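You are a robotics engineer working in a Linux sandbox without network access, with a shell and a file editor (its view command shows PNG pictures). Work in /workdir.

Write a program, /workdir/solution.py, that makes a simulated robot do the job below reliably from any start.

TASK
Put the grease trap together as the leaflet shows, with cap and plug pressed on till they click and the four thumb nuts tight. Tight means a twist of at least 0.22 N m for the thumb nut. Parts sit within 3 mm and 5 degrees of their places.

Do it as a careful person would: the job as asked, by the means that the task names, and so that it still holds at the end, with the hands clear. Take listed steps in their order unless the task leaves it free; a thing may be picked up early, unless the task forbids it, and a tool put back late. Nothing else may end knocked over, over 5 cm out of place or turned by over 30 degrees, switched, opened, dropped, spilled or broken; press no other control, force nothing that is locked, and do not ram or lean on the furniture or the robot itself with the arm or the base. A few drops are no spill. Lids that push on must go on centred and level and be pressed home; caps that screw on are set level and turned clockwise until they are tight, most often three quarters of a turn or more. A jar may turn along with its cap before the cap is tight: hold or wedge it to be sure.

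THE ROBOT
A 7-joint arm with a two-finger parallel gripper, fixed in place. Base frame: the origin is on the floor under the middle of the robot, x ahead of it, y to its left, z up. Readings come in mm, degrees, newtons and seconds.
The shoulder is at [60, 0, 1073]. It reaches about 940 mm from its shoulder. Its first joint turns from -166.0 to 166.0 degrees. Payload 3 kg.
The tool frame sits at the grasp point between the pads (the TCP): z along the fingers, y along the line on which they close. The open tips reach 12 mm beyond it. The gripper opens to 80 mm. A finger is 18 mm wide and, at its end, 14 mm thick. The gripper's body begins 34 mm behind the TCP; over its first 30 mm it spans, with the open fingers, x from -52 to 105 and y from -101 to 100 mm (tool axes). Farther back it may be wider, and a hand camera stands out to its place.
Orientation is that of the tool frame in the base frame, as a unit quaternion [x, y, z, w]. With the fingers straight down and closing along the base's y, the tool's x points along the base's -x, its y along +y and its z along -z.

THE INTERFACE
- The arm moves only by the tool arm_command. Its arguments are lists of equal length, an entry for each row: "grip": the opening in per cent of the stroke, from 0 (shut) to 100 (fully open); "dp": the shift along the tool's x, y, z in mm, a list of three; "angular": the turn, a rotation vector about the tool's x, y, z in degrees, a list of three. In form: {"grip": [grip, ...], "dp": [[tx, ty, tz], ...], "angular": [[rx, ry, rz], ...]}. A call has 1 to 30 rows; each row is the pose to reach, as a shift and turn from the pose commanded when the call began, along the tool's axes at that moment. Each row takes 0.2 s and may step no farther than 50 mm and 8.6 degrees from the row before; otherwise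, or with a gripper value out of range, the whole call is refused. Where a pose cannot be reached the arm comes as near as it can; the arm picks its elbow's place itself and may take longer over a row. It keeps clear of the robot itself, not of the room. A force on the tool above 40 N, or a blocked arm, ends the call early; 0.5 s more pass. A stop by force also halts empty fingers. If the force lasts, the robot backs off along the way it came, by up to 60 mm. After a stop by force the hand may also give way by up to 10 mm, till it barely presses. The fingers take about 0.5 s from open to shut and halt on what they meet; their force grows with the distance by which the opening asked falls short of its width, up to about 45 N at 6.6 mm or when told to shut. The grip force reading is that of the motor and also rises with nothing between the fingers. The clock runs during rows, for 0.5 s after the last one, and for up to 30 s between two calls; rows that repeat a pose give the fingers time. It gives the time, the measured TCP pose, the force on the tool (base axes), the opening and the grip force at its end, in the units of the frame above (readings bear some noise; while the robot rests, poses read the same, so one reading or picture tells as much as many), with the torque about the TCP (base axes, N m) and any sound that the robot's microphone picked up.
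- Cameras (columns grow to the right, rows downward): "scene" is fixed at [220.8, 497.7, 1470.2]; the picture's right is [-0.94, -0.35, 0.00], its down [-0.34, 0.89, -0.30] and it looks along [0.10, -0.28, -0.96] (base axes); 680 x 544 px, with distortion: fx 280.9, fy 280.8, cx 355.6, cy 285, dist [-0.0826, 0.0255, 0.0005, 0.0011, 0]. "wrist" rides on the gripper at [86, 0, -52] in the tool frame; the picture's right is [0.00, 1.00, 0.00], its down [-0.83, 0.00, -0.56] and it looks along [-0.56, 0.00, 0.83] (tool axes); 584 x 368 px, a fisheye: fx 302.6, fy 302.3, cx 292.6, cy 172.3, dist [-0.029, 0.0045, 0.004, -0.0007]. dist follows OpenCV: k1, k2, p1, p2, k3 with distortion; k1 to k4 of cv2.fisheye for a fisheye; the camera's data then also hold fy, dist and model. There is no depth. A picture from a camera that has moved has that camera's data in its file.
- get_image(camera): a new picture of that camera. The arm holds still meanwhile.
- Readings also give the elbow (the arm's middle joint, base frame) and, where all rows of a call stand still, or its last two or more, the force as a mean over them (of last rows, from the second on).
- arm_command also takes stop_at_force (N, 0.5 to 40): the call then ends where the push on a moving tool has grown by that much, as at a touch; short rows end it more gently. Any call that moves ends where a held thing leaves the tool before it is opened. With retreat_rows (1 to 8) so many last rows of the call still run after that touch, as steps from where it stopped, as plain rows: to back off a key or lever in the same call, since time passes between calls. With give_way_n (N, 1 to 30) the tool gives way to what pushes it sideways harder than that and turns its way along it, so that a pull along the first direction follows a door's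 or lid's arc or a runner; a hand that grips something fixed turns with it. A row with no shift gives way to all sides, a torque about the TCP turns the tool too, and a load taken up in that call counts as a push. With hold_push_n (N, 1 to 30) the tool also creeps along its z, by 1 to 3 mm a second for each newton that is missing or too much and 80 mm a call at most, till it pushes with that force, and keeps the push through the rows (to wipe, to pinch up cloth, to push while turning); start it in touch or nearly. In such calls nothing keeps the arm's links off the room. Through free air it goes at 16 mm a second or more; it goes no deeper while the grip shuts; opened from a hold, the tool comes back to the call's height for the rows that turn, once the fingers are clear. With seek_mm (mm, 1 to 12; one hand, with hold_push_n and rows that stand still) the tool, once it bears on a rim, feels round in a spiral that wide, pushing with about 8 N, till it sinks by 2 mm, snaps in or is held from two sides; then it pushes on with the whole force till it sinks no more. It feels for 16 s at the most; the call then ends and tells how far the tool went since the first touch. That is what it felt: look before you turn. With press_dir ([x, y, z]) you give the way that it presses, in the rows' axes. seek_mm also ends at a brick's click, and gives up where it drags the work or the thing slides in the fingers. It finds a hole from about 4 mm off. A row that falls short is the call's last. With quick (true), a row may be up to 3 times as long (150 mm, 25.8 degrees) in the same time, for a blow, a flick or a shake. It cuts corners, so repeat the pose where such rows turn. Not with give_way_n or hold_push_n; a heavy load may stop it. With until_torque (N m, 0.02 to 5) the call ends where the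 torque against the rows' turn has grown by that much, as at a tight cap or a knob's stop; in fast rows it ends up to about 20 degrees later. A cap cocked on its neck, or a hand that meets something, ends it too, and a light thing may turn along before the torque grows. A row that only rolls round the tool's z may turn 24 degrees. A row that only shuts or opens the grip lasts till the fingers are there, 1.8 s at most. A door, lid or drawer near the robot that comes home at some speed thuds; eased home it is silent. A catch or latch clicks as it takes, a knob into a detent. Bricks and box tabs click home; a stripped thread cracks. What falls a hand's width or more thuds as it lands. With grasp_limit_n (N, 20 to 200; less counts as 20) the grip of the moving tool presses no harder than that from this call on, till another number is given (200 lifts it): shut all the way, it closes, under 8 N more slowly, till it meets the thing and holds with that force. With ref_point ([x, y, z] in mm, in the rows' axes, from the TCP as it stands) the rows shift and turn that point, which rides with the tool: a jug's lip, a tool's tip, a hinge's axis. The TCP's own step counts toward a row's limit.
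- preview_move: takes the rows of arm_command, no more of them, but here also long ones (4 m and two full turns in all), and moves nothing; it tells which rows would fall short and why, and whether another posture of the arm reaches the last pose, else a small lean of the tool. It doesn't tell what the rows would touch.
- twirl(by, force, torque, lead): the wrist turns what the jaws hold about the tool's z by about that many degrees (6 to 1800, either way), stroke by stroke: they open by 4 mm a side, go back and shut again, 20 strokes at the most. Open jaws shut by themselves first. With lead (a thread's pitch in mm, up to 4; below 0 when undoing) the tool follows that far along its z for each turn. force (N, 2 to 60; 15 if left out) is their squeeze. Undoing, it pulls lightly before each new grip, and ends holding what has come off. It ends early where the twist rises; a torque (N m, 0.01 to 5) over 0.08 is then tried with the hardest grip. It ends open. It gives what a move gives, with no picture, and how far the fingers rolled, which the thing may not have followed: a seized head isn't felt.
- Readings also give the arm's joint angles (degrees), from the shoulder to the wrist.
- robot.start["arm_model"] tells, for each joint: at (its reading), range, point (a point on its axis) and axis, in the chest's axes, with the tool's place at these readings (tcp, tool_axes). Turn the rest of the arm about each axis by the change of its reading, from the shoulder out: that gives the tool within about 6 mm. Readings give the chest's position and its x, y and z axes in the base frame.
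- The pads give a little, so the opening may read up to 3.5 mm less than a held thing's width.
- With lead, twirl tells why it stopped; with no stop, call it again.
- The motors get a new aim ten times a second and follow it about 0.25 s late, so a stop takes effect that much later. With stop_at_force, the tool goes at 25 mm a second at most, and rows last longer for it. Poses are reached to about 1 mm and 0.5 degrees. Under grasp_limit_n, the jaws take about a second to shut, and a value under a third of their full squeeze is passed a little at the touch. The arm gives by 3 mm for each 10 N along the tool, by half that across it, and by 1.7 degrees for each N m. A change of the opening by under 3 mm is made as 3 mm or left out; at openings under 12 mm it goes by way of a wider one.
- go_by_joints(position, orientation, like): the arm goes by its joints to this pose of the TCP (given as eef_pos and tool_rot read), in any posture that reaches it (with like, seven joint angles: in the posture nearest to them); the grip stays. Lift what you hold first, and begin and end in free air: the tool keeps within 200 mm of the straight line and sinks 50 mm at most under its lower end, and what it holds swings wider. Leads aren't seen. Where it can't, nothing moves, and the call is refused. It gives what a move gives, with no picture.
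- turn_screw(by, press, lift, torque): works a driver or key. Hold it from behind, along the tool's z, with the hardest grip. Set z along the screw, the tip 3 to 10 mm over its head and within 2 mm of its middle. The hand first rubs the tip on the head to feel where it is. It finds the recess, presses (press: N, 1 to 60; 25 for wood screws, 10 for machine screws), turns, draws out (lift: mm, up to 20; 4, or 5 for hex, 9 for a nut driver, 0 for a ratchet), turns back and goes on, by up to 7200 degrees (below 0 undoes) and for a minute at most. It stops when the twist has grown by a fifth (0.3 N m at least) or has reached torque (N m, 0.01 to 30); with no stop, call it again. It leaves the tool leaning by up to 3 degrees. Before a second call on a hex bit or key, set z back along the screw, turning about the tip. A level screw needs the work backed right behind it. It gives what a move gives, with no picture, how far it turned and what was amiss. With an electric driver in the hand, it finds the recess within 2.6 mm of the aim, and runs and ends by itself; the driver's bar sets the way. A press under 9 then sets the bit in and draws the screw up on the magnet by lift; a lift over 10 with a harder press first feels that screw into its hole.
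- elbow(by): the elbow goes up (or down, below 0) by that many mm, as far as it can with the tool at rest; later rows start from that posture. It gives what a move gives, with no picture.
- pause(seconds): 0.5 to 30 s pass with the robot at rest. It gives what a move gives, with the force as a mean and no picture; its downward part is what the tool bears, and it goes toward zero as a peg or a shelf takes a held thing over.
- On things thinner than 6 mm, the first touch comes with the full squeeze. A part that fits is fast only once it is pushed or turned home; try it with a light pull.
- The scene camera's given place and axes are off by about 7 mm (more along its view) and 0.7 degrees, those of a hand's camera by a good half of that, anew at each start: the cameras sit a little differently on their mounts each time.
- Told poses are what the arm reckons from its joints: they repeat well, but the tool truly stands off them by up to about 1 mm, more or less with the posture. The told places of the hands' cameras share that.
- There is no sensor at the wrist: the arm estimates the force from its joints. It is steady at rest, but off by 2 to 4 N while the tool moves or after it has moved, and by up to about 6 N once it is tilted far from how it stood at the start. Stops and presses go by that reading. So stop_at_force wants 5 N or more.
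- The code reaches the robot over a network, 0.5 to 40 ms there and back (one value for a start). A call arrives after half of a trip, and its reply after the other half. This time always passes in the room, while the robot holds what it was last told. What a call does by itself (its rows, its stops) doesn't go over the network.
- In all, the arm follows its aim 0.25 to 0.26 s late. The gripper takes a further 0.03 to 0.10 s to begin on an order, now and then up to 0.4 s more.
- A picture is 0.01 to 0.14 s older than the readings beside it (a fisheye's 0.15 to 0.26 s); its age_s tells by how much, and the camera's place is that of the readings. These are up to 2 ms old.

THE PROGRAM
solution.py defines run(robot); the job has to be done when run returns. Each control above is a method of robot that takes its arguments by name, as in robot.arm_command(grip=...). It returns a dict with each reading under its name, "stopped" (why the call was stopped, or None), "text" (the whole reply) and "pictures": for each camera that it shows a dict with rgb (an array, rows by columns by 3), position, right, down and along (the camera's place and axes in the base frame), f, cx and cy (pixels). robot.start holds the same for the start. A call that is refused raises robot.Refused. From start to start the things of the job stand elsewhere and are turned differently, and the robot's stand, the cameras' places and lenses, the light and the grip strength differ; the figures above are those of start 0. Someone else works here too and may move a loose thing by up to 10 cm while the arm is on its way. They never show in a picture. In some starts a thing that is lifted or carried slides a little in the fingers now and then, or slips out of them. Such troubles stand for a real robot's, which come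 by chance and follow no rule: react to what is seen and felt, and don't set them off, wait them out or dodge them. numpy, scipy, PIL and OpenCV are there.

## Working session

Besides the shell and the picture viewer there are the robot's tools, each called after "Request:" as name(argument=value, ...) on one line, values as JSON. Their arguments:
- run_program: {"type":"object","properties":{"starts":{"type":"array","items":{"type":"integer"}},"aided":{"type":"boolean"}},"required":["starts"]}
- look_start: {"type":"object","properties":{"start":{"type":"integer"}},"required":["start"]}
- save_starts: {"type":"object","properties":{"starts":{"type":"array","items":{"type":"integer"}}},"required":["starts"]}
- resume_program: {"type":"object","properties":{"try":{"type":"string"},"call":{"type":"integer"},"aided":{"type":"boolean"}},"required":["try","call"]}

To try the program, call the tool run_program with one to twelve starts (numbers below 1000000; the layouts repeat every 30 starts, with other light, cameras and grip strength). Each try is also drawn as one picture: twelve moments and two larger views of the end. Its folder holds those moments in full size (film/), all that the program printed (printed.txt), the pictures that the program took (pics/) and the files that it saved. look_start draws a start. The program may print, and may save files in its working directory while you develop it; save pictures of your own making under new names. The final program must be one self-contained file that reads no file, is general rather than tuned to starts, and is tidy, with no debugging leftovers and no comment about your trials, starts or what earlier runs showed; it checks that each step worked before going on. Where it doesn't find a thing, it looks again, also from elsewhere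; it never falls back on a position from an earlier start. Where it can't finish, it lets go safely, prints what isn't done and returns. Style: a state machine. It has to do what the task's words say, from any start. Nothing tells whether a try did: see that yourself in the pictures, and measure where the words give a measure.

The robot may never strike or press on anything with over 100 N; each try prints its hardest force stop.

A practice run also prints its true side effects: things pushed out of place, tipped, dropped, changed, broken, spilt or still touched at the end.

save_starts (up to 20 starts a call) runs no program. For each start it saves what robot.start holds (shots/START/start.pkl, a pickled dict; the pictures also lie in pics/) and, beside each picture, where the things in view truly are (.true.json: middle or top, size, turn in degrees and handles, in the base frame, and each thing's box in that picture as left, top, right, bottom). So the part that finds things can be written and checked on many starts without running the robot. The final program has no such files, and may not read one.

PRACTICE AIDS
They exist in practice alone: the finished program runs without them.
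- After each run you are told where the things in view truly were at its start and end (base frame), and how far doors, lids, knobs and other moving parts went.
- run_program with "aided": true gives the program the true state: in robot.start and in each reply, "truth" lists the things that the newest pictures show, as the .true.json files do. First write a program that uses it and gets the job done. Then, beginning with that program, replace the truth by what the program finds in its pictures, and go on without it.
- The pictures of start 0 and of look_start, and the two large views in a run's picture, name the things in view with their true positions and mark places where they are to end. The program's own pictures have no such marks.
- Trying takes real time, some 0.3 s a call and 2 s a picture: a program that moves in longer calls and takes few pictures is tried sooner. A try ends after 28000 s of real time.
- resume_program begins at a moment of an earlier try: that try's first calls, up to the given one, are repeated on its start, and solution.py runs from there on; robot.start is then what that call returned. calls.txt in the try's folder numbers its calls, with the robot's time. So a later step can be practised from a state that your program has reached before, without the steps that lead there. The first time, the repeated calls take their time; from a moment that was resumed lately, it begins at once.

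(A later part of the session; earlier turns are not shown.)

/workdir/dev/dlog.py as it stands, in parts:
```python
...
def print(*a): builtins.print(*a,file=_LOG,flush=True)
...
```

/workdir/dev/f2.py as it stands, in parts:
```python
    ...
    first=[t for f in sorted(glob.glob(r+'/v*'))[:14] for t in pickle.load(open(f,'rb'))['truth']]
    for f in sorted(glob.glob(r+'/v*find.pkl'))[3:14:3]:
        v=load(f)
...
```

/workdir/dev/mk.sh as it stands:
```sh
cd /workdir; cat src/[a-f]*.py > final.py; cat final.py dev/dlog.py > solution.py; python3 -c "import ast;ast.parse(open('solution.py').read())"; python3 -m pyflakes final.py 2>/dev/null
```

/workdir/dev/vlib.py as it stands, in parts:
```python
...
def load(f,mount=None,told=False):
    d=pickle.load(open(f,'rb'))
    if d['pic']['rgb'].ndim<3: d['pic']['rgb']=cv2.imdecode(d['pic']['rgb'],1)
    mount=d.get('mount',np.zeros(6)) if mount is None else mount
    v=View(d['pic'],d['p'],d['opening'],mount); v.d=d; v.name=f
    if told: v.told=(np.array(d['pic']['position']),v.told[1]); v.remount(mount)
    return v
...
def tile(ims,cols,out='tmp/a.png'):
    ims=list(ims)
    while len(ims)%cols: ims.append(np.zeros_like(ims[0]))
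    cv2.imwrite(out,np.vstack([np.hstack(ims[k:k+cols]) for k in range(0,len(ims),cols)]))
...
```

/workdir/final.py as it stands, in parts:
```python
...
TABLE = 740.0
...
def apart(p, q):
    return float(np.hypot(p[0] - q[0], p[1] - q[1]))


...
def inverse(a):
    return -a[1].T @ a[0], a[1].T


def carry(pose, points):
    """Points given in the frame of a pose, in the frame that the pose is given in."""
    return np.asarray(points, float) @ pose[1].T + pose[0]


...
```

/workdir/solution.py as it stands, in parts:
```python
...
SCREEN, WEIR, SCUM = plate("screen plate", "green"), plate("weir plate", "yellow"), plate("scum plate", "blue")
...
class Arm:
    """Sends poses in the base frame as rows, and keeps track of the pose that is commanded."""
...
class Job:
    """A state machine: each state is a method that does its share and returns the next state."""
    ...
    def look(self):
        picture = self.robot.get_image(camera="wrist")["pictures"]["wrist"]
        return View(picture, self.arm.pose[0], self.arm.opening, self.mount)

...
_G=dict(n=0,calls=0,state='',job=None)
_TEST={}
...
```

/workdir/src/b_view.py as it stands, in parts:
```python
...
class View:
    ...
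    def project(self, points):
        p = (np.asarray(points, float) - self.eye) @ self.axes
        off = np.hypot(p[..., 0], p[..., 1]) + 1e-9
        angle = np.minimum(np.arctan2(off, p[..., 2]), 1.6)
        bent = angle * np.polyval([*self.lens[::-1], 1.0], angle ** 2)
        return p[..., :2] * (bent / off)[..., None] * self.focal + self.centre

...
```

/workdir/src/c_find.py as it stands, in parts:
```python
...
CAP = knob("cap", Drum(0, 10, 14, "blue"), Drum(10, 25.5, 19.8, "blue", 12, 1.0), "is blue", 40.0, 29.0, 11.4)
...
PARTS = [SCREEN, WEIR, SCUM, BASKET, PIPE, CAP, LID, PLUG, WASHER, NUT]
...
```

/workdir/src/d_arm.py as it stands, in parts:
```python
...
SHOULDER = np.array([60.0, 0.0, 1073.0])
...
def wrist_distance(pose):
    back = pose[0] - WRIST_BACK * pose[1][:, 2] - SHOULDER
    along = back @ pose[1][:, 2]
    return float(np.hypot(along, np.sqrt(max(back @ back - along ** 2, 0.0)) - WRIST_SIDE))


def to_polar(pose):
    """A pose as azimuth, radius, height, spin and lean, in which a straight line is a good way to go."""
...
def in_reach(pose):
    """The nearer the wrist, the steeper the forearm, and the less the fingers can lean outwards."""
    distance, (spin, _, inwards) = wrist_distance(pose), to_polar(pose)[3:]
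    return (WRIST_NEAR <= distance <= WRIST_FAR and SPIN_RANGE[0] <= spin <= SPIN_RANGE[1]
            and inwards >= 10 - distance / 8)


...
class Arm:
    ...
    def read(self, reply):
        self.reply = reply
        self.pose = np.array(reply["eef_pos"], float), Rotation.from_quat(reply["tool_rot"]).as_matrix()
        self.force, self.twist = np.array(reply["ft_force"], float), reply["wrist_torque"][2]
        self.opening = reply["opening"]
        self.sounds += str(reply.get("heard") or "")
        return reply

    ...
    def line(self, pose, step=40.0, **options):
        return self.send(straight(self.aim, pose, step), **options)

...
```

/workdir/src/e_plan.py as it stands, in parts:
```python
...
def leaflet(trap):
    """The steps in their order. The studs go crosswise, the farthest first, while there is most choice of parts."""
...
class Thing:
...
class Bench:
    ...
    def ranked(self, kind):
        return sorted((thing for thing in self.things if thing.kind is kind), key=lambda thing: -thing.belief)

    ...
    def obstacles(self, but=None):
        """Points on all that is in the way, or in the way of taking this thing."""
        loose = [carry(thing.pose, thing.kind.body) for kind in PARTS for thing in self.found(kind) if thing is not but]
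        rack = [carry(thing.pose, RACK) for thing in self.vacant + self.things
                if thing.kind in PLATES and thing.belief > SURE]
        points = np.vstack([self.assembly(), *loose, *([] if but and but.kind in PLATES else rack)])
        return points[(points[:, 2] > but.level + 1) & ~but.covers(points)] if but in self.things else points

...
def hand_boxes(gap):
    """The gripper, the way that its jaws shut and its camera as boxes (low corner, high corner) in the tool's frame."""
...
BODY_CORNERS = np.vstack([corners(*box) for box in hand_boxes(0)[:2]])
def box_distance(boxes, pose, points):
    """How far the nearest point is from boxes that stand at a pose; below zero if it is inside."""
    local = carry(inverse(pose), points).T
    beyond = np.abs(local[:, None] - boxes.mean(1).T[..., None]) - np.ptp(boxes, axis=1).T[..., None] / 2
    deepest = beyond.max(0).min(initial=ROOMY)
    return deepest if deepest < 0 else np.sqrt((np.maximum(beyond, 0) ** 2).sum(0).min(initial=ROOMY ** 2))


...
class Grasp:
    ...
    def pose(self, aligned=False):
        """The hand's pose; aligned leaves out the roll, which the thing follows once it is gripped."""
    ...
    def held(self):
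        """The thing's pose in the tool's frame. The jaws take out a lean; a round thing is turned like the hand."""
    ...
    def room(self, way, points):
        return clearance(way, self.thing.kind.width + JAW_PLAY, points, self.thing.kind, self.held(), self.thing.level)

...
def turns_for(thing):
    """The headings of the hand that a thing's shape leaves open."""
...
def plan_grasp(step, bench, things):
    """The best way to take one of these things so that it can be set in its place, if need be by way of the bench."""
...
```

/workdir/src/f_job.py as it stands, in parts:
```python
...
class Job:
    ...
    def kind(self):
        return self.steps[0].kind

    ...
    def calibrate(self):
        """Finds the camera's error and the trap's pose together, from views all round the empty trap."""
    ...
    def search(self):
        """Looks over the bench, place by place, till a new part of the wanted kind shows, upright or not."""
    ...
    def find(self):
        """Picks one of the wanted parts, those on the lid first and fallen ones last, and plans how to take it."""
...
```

```bash
cd /workdir && sed -n '335,343p' runs/051_start167/calls.txt | cut -c1-300; grep -h "fit inspect" runs/03*/log.txt runs/04*/log.txt runs/050*/log.txt | awk '{print $(NF-2), $NF}' | sort -n | head -14 | tr '\n' ';'; echo; python3 - <<'E'
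import glob,re,os
from collections import Counter
n=Counter()
for d in sorted(glob.glob('/workdir/runs/0[3-9]*')):
    f=d+'/log.txt'
    if not os.path.exists(f): continue
    T=open(f).read().split('\n')
    for i,l in enumerate(T):
        m0=re.search(r'\] insert (washer|thumb nut|cap|plug|dip pipe|lid|basket)',l)
        if m0:
            n[m0.group(1)]+=1; j=i+1; ex=[]
            while not T[j].startswith('['): ex.append(T[j]); j+=1
            m=[e for e in ex if 'first touch' in e]
            if m: print(d[-12:],l.split('] ')[1],[re.sub(r'.*>> \S+ (\[.*?\]).*touch: (\[.*?\]).*',r'\1 \2',e) for e in m],T[j].split('] ')[1][:40])
print(n)
E
```

```text
335 710.2 s get_image
336 711.2 s arm_command
337 713.9 s arm_command
338 715.4 s arm_command
339 734.5 s arm_command
340 735.2 s arm_command
341 736.7 s arm_command
342 737.6 s arm_command
343 738.7 s arm_command
0.00 0.22;0.00 1.00;0.00 1.00;0.02 1.00;0.08 1.00;0.54 1.00;0.72 1.00;0.72 1.00;0.83 1.00;0.86 1.00;0.88 1.00;0.89 1.00;0.89 1.00;0.89 1.00;
032_start116 insert washer  ['[388.5 666.7 910.4] [-1.5, -0.3, -2.0]'] release washer over -0.3 F [-0.3 -0.9  2
032_start116 insert washer  ['[355.3 416.6 911.6] [-1.3, -1.5, -18.3]'] release washer over -0.2 F [-0.7  1.1  3
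032_start120 insert washer  ['[494.6 681.1 911.7] [-0.7, -1.4, -17.7]'] release washer over 0.2 F [1.2 0.8 2.4
032_start120 insert thumb nut  ['[494.1 681.4 936.4] [-0.8, -1.7, -1.3]'] screw thumb nut over 7.7 F [1.8 3.9 1.4
032_start122 insert thumb nut  ['[436.3 762.7 936.6] [0.9, -1.0, -1.5]'] screw thumb nut over 8.1 F [-3.9 -5.   4
032_start126 insert washer  ['[471.5 585.3 910.5] [-0.2, -3.6, -18.9]'] release washer over -0.1 F [-1.2 -0.5  1
032_start126 insert washer  ['[445.9 333.3 911.7] [-2.7, -2.0, -18.9]'] release washer over -0.1 F [-4.3 -2.7  5
032_start136 insert washer  ['[656.3 472.4 910.2] [-1.1, -0.9, -17.5]'] release washer over 0.1 F [-0.6  2.   2.
032_start147 insert thumb nut  ['[400.7 727.9 937.4] [0.0, 0.0, 0.0]'] screw thumb nut over 8.8 F [ -2.1 -10.2 
032_start148 insert washer  ['[369.8 749.3 911.4] [-0.7, -2.6, -17.6]'] release washer over 0.1 F [ 1.6  0.1 -1.
032_start148 insert washer  ['[349.2 497.6 909.5] [-0.1, -2.0, -17.2]'] release washer over -0.9 F [ 0.8  1.3 -1
033_start116 insert thumb nut  ['[354.5 415.3 939. ] [-0.9, -0.2, -0.1]'] screw thumb nut over 10.0 F [-0.8 -0.7  
033_start116 insert thumb nut  ['[498.3 547.5 938.5] [0.0, 0.0, 0.0]'] screw thumb nut over 9.6 F [-0.2  0.1  2
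033_start119 insert thumb nut  ['[610.2 183.3 939. ] [0.8, -2.6, -0.8]'] screw thumb nut over 8.9 F [1.3 0.  1.2
033_start120 insert washer  ['[495.7 681.3 911.8] [-1.2, -2.5, -16.9]'] release washer over 1.1 F [0.5 1.7 2.5
033_start120 insert washer  ['[526.8 429.8 911.5] [-0.8, -0.9, -16.0]'] release washer over 0.6 F [0.5 1.2 1.7
033_start120 insert washer  ['[638.  545.6 911.1] [-1.3, -3.5, -19.1]'] release washer over 0.3 F [0.9 2.1 2.5
033_start120 insert thumb nut  ['[639.2 538.5 938.1] [2.0, -9.4, 0.0]'] screw thumb nut over 8.9 F [3.5 3.8 1.6
033_start122 insert washer  ['[411.5 509.  912.2] [-1.0, -0.4, -17.0]'] release washer over 0.0 F [ 0.6  1.3 -0.
033_start122 insert washer  ['[550.5 648.8 911.7] [-0.9, -1.2, -17.5]'] release washer over -0.3 F [0.8 0.4 3.4
033_start122 insert thumb nut  ['[438.  761.5 937. ] [1.0, -1.1, -1.9]'] screw thumb nut over 7.8 F [ 3.2  7.7 -0
033_start122 insert thumb nut  ['[551.6 647.5 940.6] [0.0, 0.0, 0.0]'] screw thumb nut over 11.2 F [1.8 5.3 1.4
033_start122 insert thumb nut  ['[554.4 674.6 961.7] [-0.5, 1.3, -0.1]'] draw_out thumb nut over 32.7 F [2.  1.2 
033_start122 insert thumb nut  ['[554.4 674.  961.4] [-0.3, 1.5, -0.2]'] draw_out thumb nut over 33.1 F [2.3 2.5 
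033_start122 insert thumb nut  ['[554.6 673.  961.5] [-0.6, 0.7, -0.1]'] draw_out thumb nut over 33.0 F [2.  1.5 
033_start122 insert thumb nut  ['[554.6 675.  961.2] [0.3, 1.8, -0.1]'] draw_out thumb nut over 32.7 F [-0.4  2.
033_start122 insert thumb nut  ['[555.2 673.9 960.9] [-0.2, 1.4, -0.1]'] draw_out thumb nut over 32.5 F [1.5 2.1 
033_start122 insert thumb nut  ['[554.8 675.  961.5] [-0.3, 1.6, -0.1]'] draw_out thumb nut over 32.3 F [2.1 1.5 
033_start123 insert washer  ['[535.9 636.1 911.2] [-0.7, -1.0, -18.0]'] release washer over -0.2 F [-0.8  2.9  0
033_start123 insert thumb nut  ['[553.8 383.4 937.6] [1.2, -0.1, -1.3]'] screw thumb nut over 8.6 F [-0.2  3.1  1
033_start123 insert thumb nut  ['[670.6 493.9 938.4] [0.0, 0.0, 0.0]'] screw thumb nut over 9.2 F [0.1 1.8 0.2
033_start126 insert washer  ['[471.2 585.3 910.5] [-0.6, -0.7, -17.3]'] release washer over 0.0 F [ 0.5 -0.7  1.
033_start126 insert washer  ['[584.3 470.4 912.3] [-0.3, -1.5, 0.0]'] release washer over -0.2 F [-1.   0.6  0
033_start126 insert washer  ['[332.2 446.  912.5] [-0.9, -1.1, -17.5]'] release washer over 0.0 F [-0.4 -2.3  1.
033_start126 insert thumb nut  ['[471.9 586.2 937.9] [0.0, 0.1, 0.0]'] screw thumb nut over 9.3 F [-2.1 -0.4  0
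033_start126 insert thumb nut  ['[583.9 472.5 937.7] [1.9, -2.0, -1.3]'] screw thumb nut over 8.5 F [-1.6 -0.3  0
033_start126 insert thumb nut  ['[332.5 448.3 938.1] [0.0, 0.0, 0.0]'] screw thumb nut over 8.9 F [-1.4 -0.3  1
033_start135 insert thumb nut  ['[508.9 698.1 938.3] [0.0, -0.1, 0.0]'] screw thumb nut over 9.0 F [2.4 1.4 1.4
033_start135 insert thumb nut  ['[619.1 584.4 937.4] [0.0, 0.0, 0.0]'] screw thumb nut over 8.8 F [ 0.2  1.8 -0
033_start136 insert washer  ['[655.5 472.5 913.5] [-0.1, -2.8, -19.0]'] release washer over 0.1 F [-1.5  0.1  1.
033_start136 insert washer  ['[542.2 585.2 912.4] [0.3, -2.9, -19.0]'] release washer over 0.2 F [ 0.2 -1.4  3.
033_start140 insert thumb nut  ['[513.5 688.4 937.1] [1.7, -1.6, -2.6]'] screw thumb nut over 7.7 F [-1.4 -5.7  0
033_start140 insert thumb nut  ['[625.6 577.5 938.3] [0.1, 0.1, -0.1]'] screw thumb nut over 9.1 F [-3.3 -5.4  0
033_start145 insert thumb nut  ['[500.4 456.3 935.7] [1.2, 1.7, -2.7]'] screw thumb nut over 7.2 F [-0.3  0.3  1
033_start145 insert thumb nut  ['[646.1 325.5 937.4] [-0.3, -0.6, 0.0]'] screw thumb nut over 9.0 F [0.2 0.8 1.7
033_start147 insert washer  ['[262.1 588.4 912.4] [-0.6, -1.7, -17.3]'] release washer over 0.3 F [ 2.2 -1.5  1.
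033_start148 insert washer  ['[370.5 749.2 910.9] [-0.2, -1.9, -16.8]'] release washer over -1.0 F [ 0.4  1.1 -0
039_start150 insert washer  ['[493.7 681.4 912.7] [-0.8, -1.3, -17.7]'] release washer over -0.2 F [ 2.2 -1.5  2
039_start150 insert washer  ['[526.2 430.8 910.6] [0.1, -2.2, -19.0]'] release washer over -0.1 F [ 1.2 -0.5  1
039_start150 insert washer  ['[635.6 544.7 911.5] [-1.4, -4.3, -18.9]'] release washer over -0.2 F [-0.6 -1.7  2
039_start150 insert thumb nut  ['[495.5 681.9 936.4] [1.9, -1.7, -1.9]'] screw thumb nut over 8.2 F [2.2 2.7 3.2
039_start150 insert thumb nut  ['[525.1 431.3 937.2] [1.7, -0.7, -1.1]'] screw thumb nut over 8.7 F [-0.1  0.2  1
039_start151 insert washer  ['[228.  623.3 921.4] [-0.1, -0.8, -2.4]'] draw_out washer over 9.3 F [-1.2 -0.4  1
039_start151 insert washer  ['[227.6 623.2 910.3] [-0.6, -0.7, -17.4]'] release washer over 0.0 F [-0.3 -0.8  2.
039_start152 insert washer  ['[298.3 622.7 911.9] [-0.6, -2.3, -18.4]'] release washer over -0.1 F [-0.7 -1.5  2
039_start153 insert washer  ['[535.6 636.4 910.5] [-0.1, -3.2, -19.0]'] release washer over 0.5 F [-0.2  0.5  1.
039_start153 insert washer  ['[555.2 384.3 909.8] [0.1, -3.3, -19.0]'] release washer over -0.1 F [-2.5  1.5 -0
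039_start153 insert washer  ['[670.1 494.9 911.2] [-1.0, -3.2, -19.0]'] release washer over -0.0 F [-1.4  0.1 -1
039_start153 insert washer  ['[418.9 525.8 913.6] [-0.4, -1.3, -17.4]'] release washer over 0.2 F [-2.6  1.8 -0.
039_start153 insert thumb nut  ['[554.3 385.3 936.4] [1.2, 0.0, -2.1]'] screw thumb nut over 7.8 F [-1.5 -0.9 -1
039_start153 insert thumb nut  ['[671.2 496.5 938. ] [2.6, -2.3, -2.2]'] screw thumb nut over 8.0 F [-0.5 -0.1  1
039_start154 insert washer  ['[226.7 632.6 912.1] [0.1, -0.8, -17.1]'] release washer over -0.1 F [-0.7 -0.2 -0
039_start155 insert washer  ['[519.1 619.4 909.8] [-0.8, -1.0, -17.4]'] release washer over -0.5 F [ 1.  -0.6  1
039_start155 insert washer  ['[629.9 504.2 910.6] [-1.0, -0.9, -17.6]'] release washer over -0.3 F [ 2.  -2.   0
039_start156 insert thumb nut  ['[471.4 584.7 938.6] [0.0, 0.0, 0.0]'] screw thumb nut over 9.5 F [ 1.2 -0.8 -0
039_start156 insert thumb nut  ['[585.4 473.  938.1] [0.1, 0.0, 0.0]'] screw thumb nut over 9.4 F [-3.5 -0.1  0
039_start157 insert washer  ['[386.5 683.3 910.6] [-1.0, -1.8, -18.1]'] release washer over -0.1 F [0.3 0.  0.4
039_start157 insert washer  ['[244.9 549.4 913.8] [-1.1, -2.9, -17.6]'] release washer over 0.9 F [-1.2  2.2  0.
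039_start157 insert thumb nut  ['[497.3 567.8 938.8] [0.4, 0.6, 0.0]'] screw thumb nut over 9.5 F [0.6 0.  0.3
039_start160 insert washer  ['[536.7 389.1 909.9] [-1.0, -1.0, -17.2]'] release washer over -0.0 F [-0.9 -0.1  1
039_start160 insert washer  ['[675.4 527.9 911.8] [-0.5, -0.3, -17.6]'] release washer over 0.0 F [-1.1  0.1 -0.
039_start161 insert thumb nut  ['[357.4 433.8 937. ] [0.0, 1.1, -1.7]'] screw thumb nut over 7.9 F [1.1 0.2 2.5
040_start180 insert washer  ['[526.4 430.4 910.2] [-0.8, -0.9, -17.1]'] release washer over -0.2 F [-0.1 -2.1  1
040_start180 insert washer  ['[636.3 546.  910.6] [-1.5, -1.3, -16.9]'] release washer over -0.6 F [ 0.8 -2.7  0
040_start180 insert washer  ['[385.2 564.4 910.3] [0.1, -1.1, -0.4]'] release washer over -0.6 F [ 2.5 -0.2 -0
040_start180 insert thumb nut  ['[637.9 550.2 938.6] [3.7, -2.3, -1.7]'] screw thumb nut over 7.7 F [ 3.2  1.  -0
040_start180 insert thumb nut  ['[381.4 559.9 937.9] [-3.2, -3.6, -0.1]'] screw thumb nut over 9.1 F [-0.6 -3.7 -1
040_start183 insert washer  ['[536.2 635.5 911.4] [-0.3, -0.7, -17.8]'] release washer over -0.2 F [-0.8  1.   0
040_start183 insert washer  ['[552.8 381.1 911. ] [-1.9, -2.3, -0.4]'] release washer over -0.7 F [5.5 3.3 6. 
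040_start183 insert washer  ['[670.7 490.5 910.6] [-1.2, -3.0, -19.0]'] release washer over 0.0 F [-2.  -0.3  1.
040_start183 insert washer  ['[420.1 525.6 912.8] [-0.3, -0.8, -17.6]'] release washer over -0.1 F [-2.3 -0.8 -0
040_start183 insert thumb nut  ['[553.1 384.6 936.6] [0.9, 0.9, -2.0]'] screw thumb nut over 7.7 F [ 0.6 -0.6  1
040_start184 insert washer  ['[225.9 631.6 913.2] [0.1, -0.2, -1.8]'] release washer over -0.2 F [ 0.8 -1.2  3
040_start185 insert washer  ['[519.  620.3 911.2] [0.0, -0.4, -17.6]'] release washer over 0.6 F [ 0.3 -0.6  0.
040_start185 insert washer  ['[487.7 368.4 910.8] [-0.9, -1.2, -17.4]'] release washer over 0.1 F [-0.1  1.4  1.
040_start185 insert washer  ['[377.2 483.9 911.4] [-0.3, -1.4, -17.5]'] release washer over 0.1 F [-0.3  0.1  1.
040_start185 insert thumb nut  ['[487.7 368.5 938.5] [-0.7, -1.5, 0.0]'] screw thumb nut over 9.5 F [-3.8  3.2  0
040_start187 insert washer  ['[386.3 685.1 912.3] [-0.6, -1.6, -15.8]'] release washer over 2.0 F [-1.4  0.4  0.
040_start187 insert thumb nut  ['[496.9 569.3 938. ] [3.8, -0.9, -1.3]'] screw thumb nut over 9.2 F [-2.3  1.6 -1
040_start188 insert thumb nut  ['[483.4 573.8 938.2] [1.9, -1.1, -0.9]'] screw thumb nut over 8.9 F [-2.6 -4.6 -0
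040_start190 insert washer  ['[675.1 528.7 912.1] [-1.1, -1.1, -17.5]'] release washer over -0.0 F [ 0.3 -0.8  0
040_start191 insert washer  ['[379.9 685.  910.7] [-0.8, -1.3, -17.3]'] release washer over -0.0 F [-0.9  1.3  1
040_start191 insert washer  ['[356.4 434.2 910.3] [-0.1, -0.5, -17.3]'] release washer over 0.1 F [-0.8  0.   2.
040_start191 insert washer  ['[493.5 571.9 910.2] [-1.3, -1.5, -17.4]'] release washer over -0.3 F [-1.4  1.   2
040_start191 insert thumb nut  ['[379.6 683.7 938. ] [0.1, -0.1, 0.0]'] screw thumb nut over 9.3 F [1.9 5.9 1.5
040_start191 insert thumb nut  ['[492.3 572.6 936.9] [0.8, -2.5, -1.5]'] screw thumb nut over 8.2 F [-0.7  0.9  1
040_start191 insert thumb nut  ['[241.1 543.8 938.2] [-0.4, -0.6, 0.0]'] screw thumb nut over 9.3 F [-1.   0.2  2
040_start196 insert washer  ['[404.3 445.9 910.1] [-1.6, 1.0, -19.1]'] release washer over -0.3 F [0.8 0.  0.5
040_start196 insert thumb nut  ['[656.  473.8 938.3] [1.3, -2.2, -0.9]'] screw thumb nut over 8.9 F [9.  8.7 1.4
040_start196 insert thumb nut  ['[406.  450.  934.5] [0.8, 2.5, -1.8]'] screw thumb nut over 8.2 F [ 0.7  1.2 -3
040_start197 insert washer  ['[452.  603.2 911.7] [-0.6, -1.6, -17.0]'] release washer over 0.9 F [-0.8  0.7  0.
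040_start197 insert washer  ['[422.4 352.  912.2] [-1.3, -0.8, -17.2]'] release washer over 0.8 F [ 0.3 -0.3 -0.
040_start197 insert washer  ['[563.4 489.5 912.8] [-0.4, -0.7, -17.3]'] release washer over 0.1 F [-2.6  1.  -0.
040_start197 insert washer  ['[311.  467.5 912.4] [-0.5, -1.2, -14.7]'] release washer over 1.2 F [-1.2  0.7 -0.
040_start197 insert thumb nut  ['[311.7 468.4 938.4] [0.0, -0.1, 0.0]'] screw thumb nut over 9.1 F [0.6 0.7 0.6
040_start206 insert thumb nut  ['[354.6 414.4 937.4] [0.5, -0.6, -0.6]'] screw thumb nut over 8.5 F [-2.5 -2.8  9
040_start209 insert washer  ['[805.2 183.4 910.6] [-2.3, -1.3, -18.0]'] release washer over -0.5 F [-2.5  1.5  1
040_start209 insert washer  ['[806.5  23.2 909.7] [-2.1, 0.1, -18.7]'] release washer over -0.4 F [-2.1  2.   1
040_start209 insert thumb nut  ['[804.6  23.6 937.6] [-0.3, -2.5, -1.2]'] screw thumb nut over 8.8 F [-3.6  3.2  1
041_start163 insert washer  ['[463.  243.5 911.5] [-0.4, -0.1, -17.4]'] settle washer 
041_start163 insert thumb nut  ['[656.2 405.7 939. ] [-0.1, 0.0, 0.0]'] screw thumb nut over 10.1 F [-1.5  0.   
041_start163 insert thumb nut  ['[463.3 242.7 937.9] [-0.1, 1.9, -1.2]'] screw thumb nut over 8.9 F [ 0.4 -0.1 -0
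050_start162 insert washer  ['[642.4 453.9 911.6] [-0.7, -1.0, -17.2]'] settle washer 
050_start164 insert washer  ['[408.5 712.8 910.3] [0.1, 0.4, -2.6]'] settle washer 
050_start164 insert washer  ['[391.9 458.7 911. ] [-1.7, -1.8, -17.6]'] settle washer 
050_start164 insert washer  ['[526.1 604.1 910. ] [0.3, 0.5, -2.8]'] settle washer 
050_start165 insert washer  ['[508.5 698.7 912.7] [-1.2, -1.0, -17.5]'] settle washer 
050_start165 insert washer  ['[479.7 447.8 911.3] [-3.1, -1.6, -18.9]'] settle washer 
050_start165 insert washer  ['[621.3 583.7 912.4] [-0.4, -1.1, -17.5]'] settle washer 
050_start165 insert washer  ['[368.3 562.1 910.9] [-1.1, -1.7, -18.0]'] settle washer 
050_start165 insert thumb nut  ['[509.7 698.9 937.3] [0.0, 0.0, 0.0]'] screw thumb nut over 9.2 F [-2.1  3.  -0
050_start168 insert washer  ['[444.7 698.  911.5] [-0.7, -1.4, -17.6]'] settle washer 
050_start168 insert washer  ['[417.  446.2 910.9] [-0.2, -0.9, -16.5]'] settle washer 
050_start168 insert washer  ['[556.9 582.5 913.2] [-0.3, -2.3, -17.8]'] settle washer 
050_start168 insert washer  ['[303.8 561.1 913.3] [2.4, -2.2, -19.0]'] settle washer 
050_start170 insert washer  ['[372.8 549.3 911.4] [-0.5, -1.1, -1.1]'] settle washer 
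050_start171 insert washer  ['[365.4 690.6 910.4] [-1.0, -1.4, -17.3]'] settle washer 
050_start172 insert washer  ['[398.3 455.9 909.8] [-1.3, -0.7, -18.1]'] settle washer 
050_start173 insert washer  ['[468.  163.9 910.2] [2.7, -2.1, -19.1]'] settle washer 
050_start175 insert washer  ['[752.3 451.2 913.1] [-1.6, -0.8, -16.3]'] settle washer 
050_start175 insert washer  ['[603.  577.2 911.4] [-1.3, -2.0, -18.2]'] settle washer 
050_start175 insert thumb nut  ['[757.2 441.  938.1] [3.8, -10.1, -1.2]'] screw thumb nut over 7.7 F [5.9 1.3 2.1
050_start177 insert lid  ['[385.7 601.2 938.6] [-2.3, 0.1, -1.4]'] draw_out lid over 23.5 F [-2.5 -2.7 -6. 
050_start177 insert washer  ['[421.1 726.3 911.1] [-0.2, -1.3, -16.8]'] settle washer 
050_start178 insert washer  ['[347.9 498.  910.4] [-1.3, -0.3, -1.1]'] settle washer 
051_start162 insert lid  ['[514.3 456.2 940.5] [-1.1, 2.6, -12.1]'] draw_out lid over 25.6 F [-1.5 -1.5 -3.2
051_start162 insert lid  ['[516.8 453.3 922.2] [1.3, -0.4, -0.5]'] draw_out lid over 8.3 F [-3.   0.1 -2. 
051_start162 insert thumb nut  ['[489.9 326.3 933.5] [0.3, 0.8, -4.6]'] screw thumb nut over 5.0 F [-2.2 -1.4  2
051_start163 insert washer  ['[657.  407.8 910.2] [-0.6, -0.9, -17.6]'] settle washer 
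051_start163 insert thumb nut  ['[661.1 247.8 935.3] [-0.7, -2.6, -1.7]'] screw thumb nut over 7.7 F [0.4 0.5 0.7
051_start166 insert washer  ['[542.7 584.1 913. ] [-0.6, -0.9, -17.5]'] settle washer 
051_start167 insert washer  ['[451.8 603.9 911.1] [-1.0, -1.0, -17.8]'] settle washer 
051_start167 insert washer  ['[423.9 352.2 911. ] [-0.7, -1.1, -17.0]'] settle washer 
051_start167 insert washer  ['[564.7 489.5 911.6] [0.2, -0.1, -0.6]'] settle washer 
051_start167 insert washer  ['[312.6 469.3 912.9] [-1.1, -1.0, -18.4]'] settle washer 
051_start167 insert thumb nut  ['[426.5 355.4 938.1] [-3.5, 0.2, -1.1]'] screw thumb nut over 9.1 F [ 1.   1.  -1
051_start169 insert washer  ['[381.9 659.5 910.3] [-0.4, -1.0, -17.2]'] settle washer 
051_start169 insert washer  ['[131.  632.5 911.8] [0.3, -1.4, -1.7]'] settle washer 
051_start174 insert thumb nut  ['[471.7 585.8 939.1] [0.1, 0.1, 0.0]'] screw thumb nut over 10.0 F [-5.8 -5.7  
051_start174 insert thumb nut  ['[446.9 334.8 938.1] [0.0, 0.0, 0.0]'] screw thumb nut over 9.0 F [0.  1.6 1.4
051_start174 insert thumb nut  ['[331.3 442.3 937.9] [-1.8, -3.0, -0.2]'] screw thumb nut over 8.9 F [1.2 0.3 0.9
051_start176 insert thumb nut  ['[358.  418.9 936.6] [-2.6, 1.2, -1.9]'] screw thumb nut over 7.2 F [ 2.5 -0.1  0
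051_start179 insert washer  ['[805.9 182.2 910.4] [-1.2, -2.4, -19.0]'] settle washer 
051_start179 insert washer  ['[609.7  22.5 911. ] [-1.5, -0.5, -15.7]'] settle washer 
051_start179 insert washer  ['[805.6  22.4 910.8] [-1.0, -0.1, -17.5]'] settle washer 
051_start179 insert washer  ['[609.8 183.3 910.4] [-1.0, -0.8, -17.5]'] settle washer 
051_start181 insert washer  ['[341.9 511.9 909.3] [-0.1, -0.5, -17.0]'] settle washer 
051_start181 insert washer  ['[227.4 624.7 912.3] [0.1, -0.3, -17.4]'] settle washer 
051_start181 insert thumb nut  ['[365.1 763.6 937.6] [1.1, -1.5, -1.4]'] screw thumb nut over 8.6 F [-3.  -2.5  2
051_start181 insert thumb nut  ['[227.7 622.4 937.3] [-0.2, 2.1, -1.3]'] screw thumb nut over 8.2 F [-0.3  2.5  0
051_start186 insert lid  ['[459.7 459.4 925.3] [0.3, -0.2, -25.6]'] draw_out lid over 10.8 F [ 0.7  0.4 -6.1
051_start186 insert lid  ['[458.6 462.1 923.3] [-1.5, 1.9, -0.9]'] draw_out lid over 9.1 F [-2.6  0.7 -3.8
051_start186 insert lid  ['[458.3 459.  923.1] [-2.3, -0.7, -0.5]'] draw_out lid over 8.9 F [-0.3 -0.2 -3.4
051_start186 insert lid  ['[458.3 461.9 923.4] [-0.2, 0.9, -0.6]'] draw_out lid over 8.9 F [ 0.3 -1.7 -4.6
051_start186 insert lid  ['[459.6 459.8 923.1] [0.6, 0.2, -0.7]'] draw_out lid over 8.7 F [-1.2  0.2 -3.6
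051_start186 insert lid  ['[457.2 460.3 923.4] [-1.0, 2.1, -0.5]'] draw_out lid over 8.5 F [ 0.7 -1.8 -4.9
051_start186 insert lid  ['[457.8 461.  923.1] [-0.3, 1.8, -0.2]'] draw_out lid over 8.8 F [-0.1 -1.3 -6.8
051_start189 insert washer  ['[336.4 293.8 910.5] [-1.0, -0.1, -18.0]'] settle washer 
051_start189 insert washer  ['[443.6 175.7 911.4] [-3.1, -0.3, -19.0]'] settle washer 
051_start189 insert thumb nut  ['[337.1 293.4 938.6] [0.0, -0.1, 0.0]'] screw thumb nut over 9.3 F [1.  2.4 0.1
Counter({'washer': 256, 'thumb nut': 219, 'lid': 79, 'cap': 56, 'plug': 50, 'dip pipe': 47, 'basket': 37})
```

```bash
cd /workdir && grep -B7 "fit inspect.*sup 0\.\(54\|0[0-9]\) shown 1" runs/03*/log.txt runs/04*/log.txt runs/050*/log.txt | grep -E "look v|fit inspect" | cut -c1-110 | tail -22; cat > dev/replan.py <<'E'
exec(open('dev/vlib.py').read())
def bench_of(f):
    d=pickle.load(open(f,'rb')); K={k.name:k for k in PARTS}
    b=Bench(d['trap'],[Thing(K[n],p,s) for n,p,s in d['things']],leaflet(d['trap'])[:d['done']],set(),[Thing(K[n],p,s) for n,p,s in d['vacant']])
    return b,leaflet(d['trap'])[d['done']]
E
cat > tmp/t.py <<'E'
exec(open('dev/replan.py').read())
b,step=bench_of('runs/051_start174/v046_find.pkl')
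cap=b.ranked(CAP)[0]; print(cap.pose[0],step.kind.name,apart(cap.pose[0],SHOULDER),carry(inverse(b.trap),cap.pose[0]))
print(plan_grasp(step,b,[cap]))
obs=b.obstacles(cap)
for p in (20,24,28,32,36,40,44,-28,-36,-44):
  for r in (0,18,-18):
    best=min(((wrist_distance(Grasp(cap,t,p,r).pose()),t) for t in turns_for(cap)))
    g=Grasp(cap,best[1],p,r)
    if best[0]<725: print(p,r,'wd %.0f'%best[0],'spin %.0f'%to_polar(g.pose())[3],in_reach(g.pose()),'room %.1f'%g.room([g.pose()],obs),'own',box_distance(hand_boxes(0)[:2],inverse(g.held()),CAP.body),'body z',carry(g.pose(),BODY_CORNERS)[:,2].min()-TABLE)
E
python3 tmp/t.py
```

```text
runs/038_start119/log.txt-    look v013_inspect [761.   91.6 980.2] spin -66 err [-0.1 -0.3  0.2] q3 -9.0
runs/038_start119/log.txt-      fit inspect [-0.1  1.4  0.4  0.   0.   0. ] sup 1.00 shown 1.00
runs/038_start119/log.txt-    look v014_inspect [533.3 156.4 979.6] spin 0 err [ 0.5 -0.3 -0.4] q3 2.0
runs/038_start119/log.txt:      fit inspect [-0.  0.  0.  0.  0.  0.] sup 0.00 shown 1.00
runs/039_start158/log.txt-    look v117_inspect [207.7 477.6 979.8] spin -0 err [-0.1  0.3 -0.2] q3 8.2
runs/039_start158/log.txt-      fit inspect [-0.9  0.4  0.5  0.   0.   0. ] sup 0.72 shown 1.00
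runs/039_start158/log.txt-    look v118_inspect [307.9 530.1 979.9] spin 98 err [ 0.   0.  -0.1] q3 6.0
runs/039_start158/log.txt:      fit inspect [ 0.1  0.4 -0.1  0.   0.   0. ] sup 0.08 shown 1.00
runs/041_start163/log.txt-    look v112_inspect [583.5 441.2 980.2] spin -65 err [-0.7  1.4  0.2] q3 -15.2
runs/041_start163/log.txt-      fit inspect [0.2 0.  0.1 0.  0.  0. ] sup 1.00 shown 1.00
runs/041_start163/log.txt-    look v113_inspect [398.6 198.3 980. ] spin 1 err [ 2.2 -0.5  0. ] q3 -19.4
runs/041_start163/log.txt:      fit inspect [-1.  -0.4  0.1  0.   0.   0. ] sup 0.54 shown 1.00
runs/041_start163/log.txt-    look v122_inspect [584.4 439.8 980.2] spin -66 err [0.5 0.1 0.2] q3 -15.1
runs/041_start163/log.txt-      fit inspect [-0.3  0.3  0.1  0.   0.   0. ] sup 1.00 shown 1.00
runs/041_start163/log.txt-    look v123_inspect [395.5 198.9 979.6] spin -0 err [-0.5  0.2 -0.4] q3 -18.7
runs/041_start163/log.txt:      fit inspect [-0.  0.  0.  0.  0.  0.] sup 0.02 shown 1.00
runs/041_start163/log.txt-    look v155_inspect [584.2 439.3 980.3] spin -66 err [ 0.3 -0.3  0.3] q3 -2.4
runs/041_start163/log.txt-      fit inspect [ 0.3 -0.   0.1  0.   0.   0. ] sup 1.00 shown 1.00
runs/041_start163/log.txt-    look v156_inspect [395.3 198.5 980. ] spin -0 err [-0.4 -0.2  0. ] q3 -3.6
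runs/041_start163/log.txt:      fit inspect [0. 0. 0. 0. 0. 0.] sup 0.00 shown 1.00
[756.3  519.99 740.  ] cap 869.0316839930017 [168.98 252.13   0.  ]
None
20 18 wd 713 spin -43 True room -45.7 own 12.0 body z 27.972071356712036
20 -18 wd 713 spin 43 True room -46.0 own 12.0 body z 27.972071356712036
24 0 wd 720 spin 0 False room -47.7 own 12.0 body z 21.920925325102417
24 18 wd 708 spin -34 True room -46.0 own 12.0 body z 25.552403890103733
24 -18 wd 708 spin 34 True room -41.5 own 12.0 body z 25.552403890103733
28 0 wd 713 spin 0 True room -46.3 own 12.0 body z 14.140442028979578
28 18 wd 703 spin -35 True room -41.4 own 12.0 body z 18.368135244544533
28 -18 wd 703 spin 35 True room -41.8 own 12.0 body z 18.368135244544533
32 0 wd 707 spin 0 True room -48.1 own 12.0 body z 6.432353005614118
32 18 wd 699 spin -35 True room -50.7 own 12.0 body z 11.183039538663479
32 -18 wd 699 spin 35 True room -49.5 own 12.0 body z 11.183039538663479
36 0 wd 702 spin 0 True room -52.5 own 12.0 body z -1.1657887100867583
36 18 wd 696 spin -26 True room -53.9 own 12.0 body z 4.032121836496117
36 -18 wd 696 spin 26 True room -53.7 own 12.0 body z 4.032121836496117
40 0 wd 698 spin 0 True room -54.0 own 12.0 body z -8.616965735446456
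40 18 wd 694 spin -27 True room -53.7 own 12.0 body z -3.049779309720293
40 -18 wd 694 spin 27 True room -53.9 own 12.0 body z -3.049779309720293
44 0 wd 696 spin 0 True room -54.0 own 12.0 body z -15.884876684987262
44 18 wd 693 spin -27 True room -54.0 own 12.0 body z -10.028161589471438
44 -18 wd 693 spin 27 True room -53.6 own 12.0 body z -10.028161589471438
-28 0 wd 713 spin 180 True room -46.3 own 12.0 body z 39.02243485663189
-28 18 wd 704 spin 205 False room -51.2 own 12.0 body z 23.485067539591455
-28 -18 wd 703 spin 145 True room -41.4 own 12.0 body z 23.485067539591455
-36 0 wd 702 spin 180 True room -52.5 own 12.0 body z 29.98682966141439
-36 18 wd 696 spin 206 False room -53.7 own 12.0 body z 18.389932443152247
-36 -18 wd 696 spin 154 True room -53.9 own 12.0 body z 18.389932443152247
-44 0 wd 696 spin 180 True room -54.0 own 12.0 body z 20.932016949339527
-44 18 wd 693 spin 207 False room -53.6 own 12.0 body z 12.785837076416442
-44 -18 wd 693 spin 153 True room -54.0 own 12.0 body z 12.785837076416442
```

```bash
cd /workdir && R=runs/051_start186; ls $R/*calib*; cat > tmp/t.py <<'E'
exec(open('dev/vlib.py').read())
R='runs/051_start186/'
d=pickle.load(open(sorted(glob.glob(R+'v*find.pkl'))[0],'rb')); trap,mount=d['trap'],d['mount']
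ims=[]
for f in sorted(glob.glob(R+'v*calibrate.pkl'))[2:]:
    v=load(f,mount); row=[]
    for side in (1,-1):
        xs,zs=np.meshgrid(np.arange(-135,135,.4),np.arange(165,0,-.4))
        P=carry(trap,np.stack([xs,0*xs+side*78,zs],-1)); uv=v.project(P).astype(np.float32)
        im=cv2.remap(np.ascontiguousarray((255*(np.clip(v.rgb[:,:,::-1],0,255)/255)**.6).astype(np.uint8)),uv,None,cv2.INTER_CUBIC)
        for z in range(0,161,20): cv2.putText(im,str(z),(2,int((165-z)/.4)),0,.4,(0,255,255)); cv2.line(im,(30,int((165-z)/.4)),(50,int((165-z)/.4)),(0,255,255))
        row.append(im)
    ims+=row
tile(ims,2)
E
python3 tmp/t.py
```

```text
runs/051_start186/v006_calibrate.pkl
runs/051_start186/v007_calibrate.pkl
runs/051_start186/v008_calibrate.pkl
runs/051_start186/v009_calibrate.pkl
```

View /workdir/tmp/a.png

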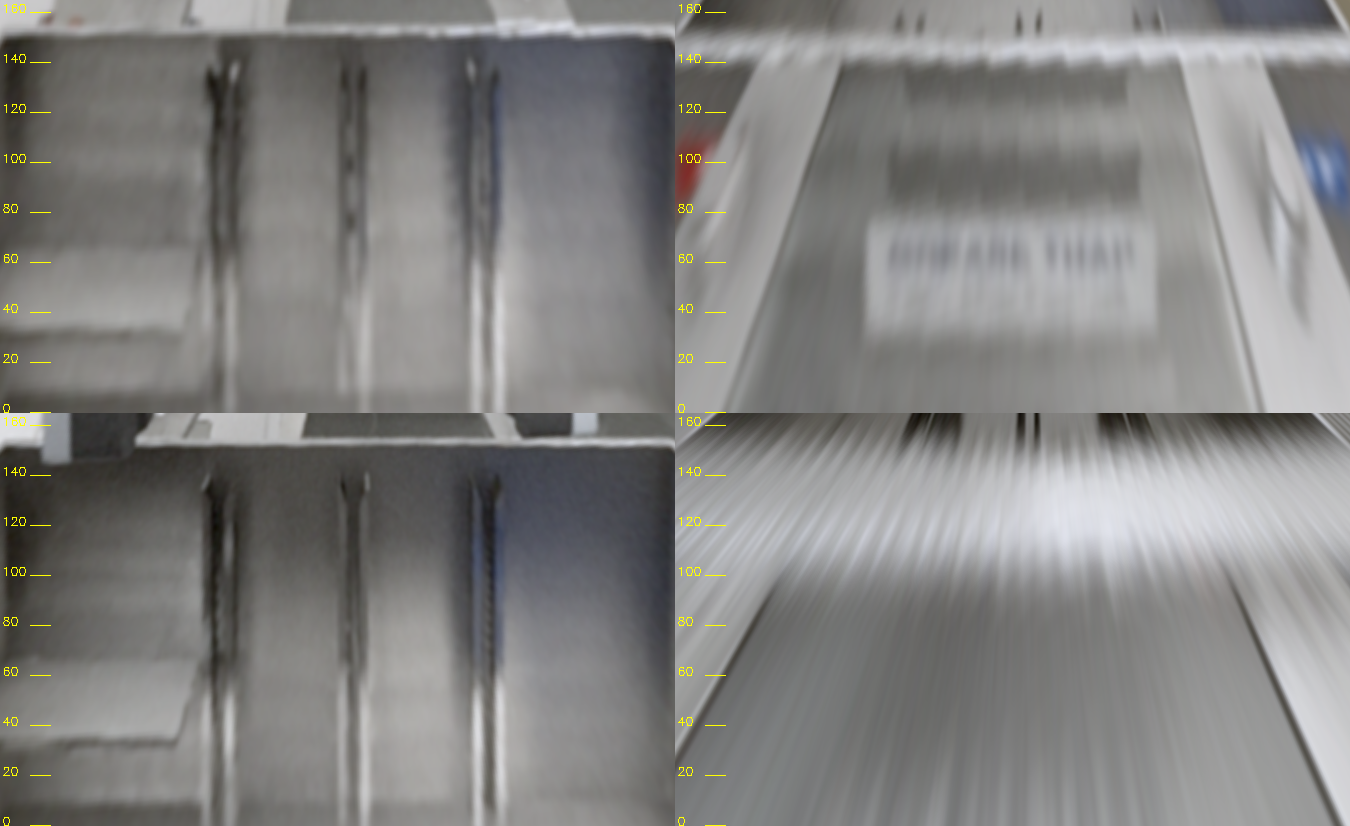

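```bash
cd /workdir && sh dev/mk.sh; cat >> solution.py <<'E'
_TEST.update(only=('screen plate','weir plate','scum plate'))
_along=Arm.along
def _along2(self,poses,step,**o):
    j=_G['job']
    if _G['state']=='take' and j.held:
        j.look()
        if step==5:
            r=_along(self,poses[:2],step,**o); j.look(); r=_along(self,poses[2:],step,**o); return r
        r=_along(self,poses,step,**o); j.look(); return r
    return _along(self,poses,step,**o)
Arm.along=_along2
_init=Job.__init__
def _init2(self,r): _init(self,r); _G['job']=self
Job.__init__=_init2
_ins=Job.insert
def insert(self):
    if self.kind is SCUM: return None
    return _ins(self)
Job.insert=insert
E
```

```text
(no output)
```

Request:
run_program(starts=[162,192], aided=true)

```text
start 162: the program ran to its end; ended at 420 s after 149 calls; force stops 0; side effects: trap scum is still touched; picture: runs/052_start162/film.png
truly, at the start (base frame, mm): grease trap middle [517.0, 453.0, 828.0], turned -50.0 degrees; screen plate middle [874.0, 334.0, 817.0], turned -40.0 degrees; weir plate middle [825.0, 276.0, 817.0], turned -40.0 degrees; scum plate middle [849.0, 305.0, 817.0], turned -40.0 degrees; strainer basket middle [754.0, 221.0, 779.0], turned 39.0 degrees; dip pipe middle [682.0, 41.0, 799.0], turned -114.0 degrees; trap lid middle [257.0, 669.0, 756.0], turned -138.0 degrees; nylon washer middle [367.0, 285.0, 744.0], turned 173.0 degrees; nylon washer middle [590.0, 170.0, 744.0], turned 123.0 degrees; nylon washer middle [458.0, 234.0, 744.0], turned 42.0 degrees; nylon washer middle [748.0, 97.0, 744.0], turned 5.0 degrees; pipe cap middle [603.0, 72.0, 753.0], turned -59.0 degrees; sampling plug middle [652.0, 145.0, 752.0], turned 167.0 degrees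; thumb nut middle [253.0, 443.0, 753.0], turned 148.0 degrees; thumb nut middle [303.0, 402.0, 753.0], turned 131.0 degrees; thumb nut middle [343.0, 353.0, 753.0], turned 128.0 degrees
truly, at the end (base frame, mm): grease trap middle [517.0, 453.0, 828.0], turned -50.0 degrees; screen plate middle [487.0, 489.0, 818.0], turned -140.0 degrees; weir plate middle [523.0, 431.0, 822.0], turned 86.0 degrees; scum plate middle [555.0, 410.0, 1004.0], turned -140.0 degrees; strainer basket middle [754.0, 221.0, 779.0], turned 39.0 degrees; dip pipe middle [682.0, 41.0, 799.0], turned -114.0 degrees; trap lid middle [257.0, 669.0, 756.0], turned -138.0 degrees; nylon washer middle [367.0, 285.0, 744.0], turned 173.0 degrees; nylon washer middle [590.0, 170.0, 744.0], turned 123.0 degrees; nylon washer middle [458.0, 234.0, 744.0], turned 42.0 degrees; nylon washer middle [748.0, 97.0, 744.0], turned 5.0 degrees; pipe cap middle [603.0, 72.0, 753.0], turned -59.0 degrees; sampling plug middle [652.0, 145.0, 752.0], turned 167.0 degrees; thumb nut middle [253.0, 443.0, 753.0], turned 148.0 degrees; thumb nut middle [303.0, 402.0, 753.0], turned 131.0 degrees; thumb nut middle [343.0, 353.0, 753.0], turned 128.0 degrees
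SUMMARY 431 r 420.1 s lost:weir retake:weir back_off:weir retake:weir back_off:weir retake:weir back_off:weir retake:weir back_off:weir retake:weir STUCK:Stuck('4 attempts to fit it have failed') left 1

start 192: the program ran to its end; ended at 213 s after 100 calls; force stops 0; side effects: trap scum is still touched; picture: runs/052_start192/film.png
truly, at the start (base frame, mm): grease trap middle [517.0, 453.0, 828.0], turned -50.0 degrees; screen plate middle [874.0, 335.0, 817.0], turned -40.0 degrees; weir plate middle [825.0, 277.0, 817.0], turned -40.0 degrees; scum plate middle [849.0, 305.0, 817.0], turned -40.0 degrees; strainer basket middle [754.0, 221.0, 779.0], turned 39.0 degrees; dip pipe middle [682.0, 41.0, 799.0], turned -114.0 degrees; trap lid middle [257.0, 669.0, 756.0], turned -138.0 degrees; nylon washer middle [367.0, 285.0, 744.0], turned 173.0 degrees; nylon washer middle [590.0, 170.0, 744.0], turned 123.0 degrees; nylon washer middle [458.0, 234.0, 744.0], turned 42.0 degrees; nylon washer middle [748.0, 97.0, 744.0], turned 5.0 degrees; pipe cap middle [603.0, 72.0, 753.0], turned -59.0 degrees; sampling plug middle [652.0, 145.0, 752.0], turned 167.0 degrees; thumb nut middle [253.0, 443.0, 753.0], turned 148.0 degrees; thumb nut middle [303.0, 402.0, 753.0], turned 131.0 degrees; thumb nut middle [343.0, 353.0, 753.0], turned 128.0 degrees
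truly, at the end (base frame, mm): grease trap middle [517.0, 453.0, 828.0], turned -50.0 degrees; screen plate middle [486.0, 489.0, 818.0], turned -140.0 degrees; weir plate middle [520.0, 448.0, 818.0], turned 40.0 degrees; scum plate middle [556.0, 410.0, 1007.0], turned -140.0 degrees; strainer basket middle [754.0, 221.0, 779.0], turned 39.0 degrees; dip pipe middle [682.0, 41.0, 799.0], turned -114.0 degrees; trap lid middle [257.0, 669.0, 756.0], turned -138.0 degrees; nylon washer middle [367.0, 285.0, 744.0], turned 173.0 degrees; nylon washer middle [590.0, 170.0, 744.0], turned 123.0 degrees; nylon washer middle [458.0, 234.0, 744.0], turned 42.0 degrees; nylon washer middle [748.0, 97.0, 744.0], turned 5.0 degrees; pipe cap middle [603.0, 72.0, 753.0], turned -59.0 degrees; sampling plug middle [652.0, 145.0, 752.0], turned 167.0 degrees; thumb nut middle [253.0, 443.0, 753.0], turned 148.0 degrees; thumb nut middle [303.0, 402.0, 753.0], turned 131.0 degrees; thumb nut middle [343.0, 353.0, 753.0], turned 128.0 degrees
SUMMARY 213 r 212.8 s search:screen left 1
```

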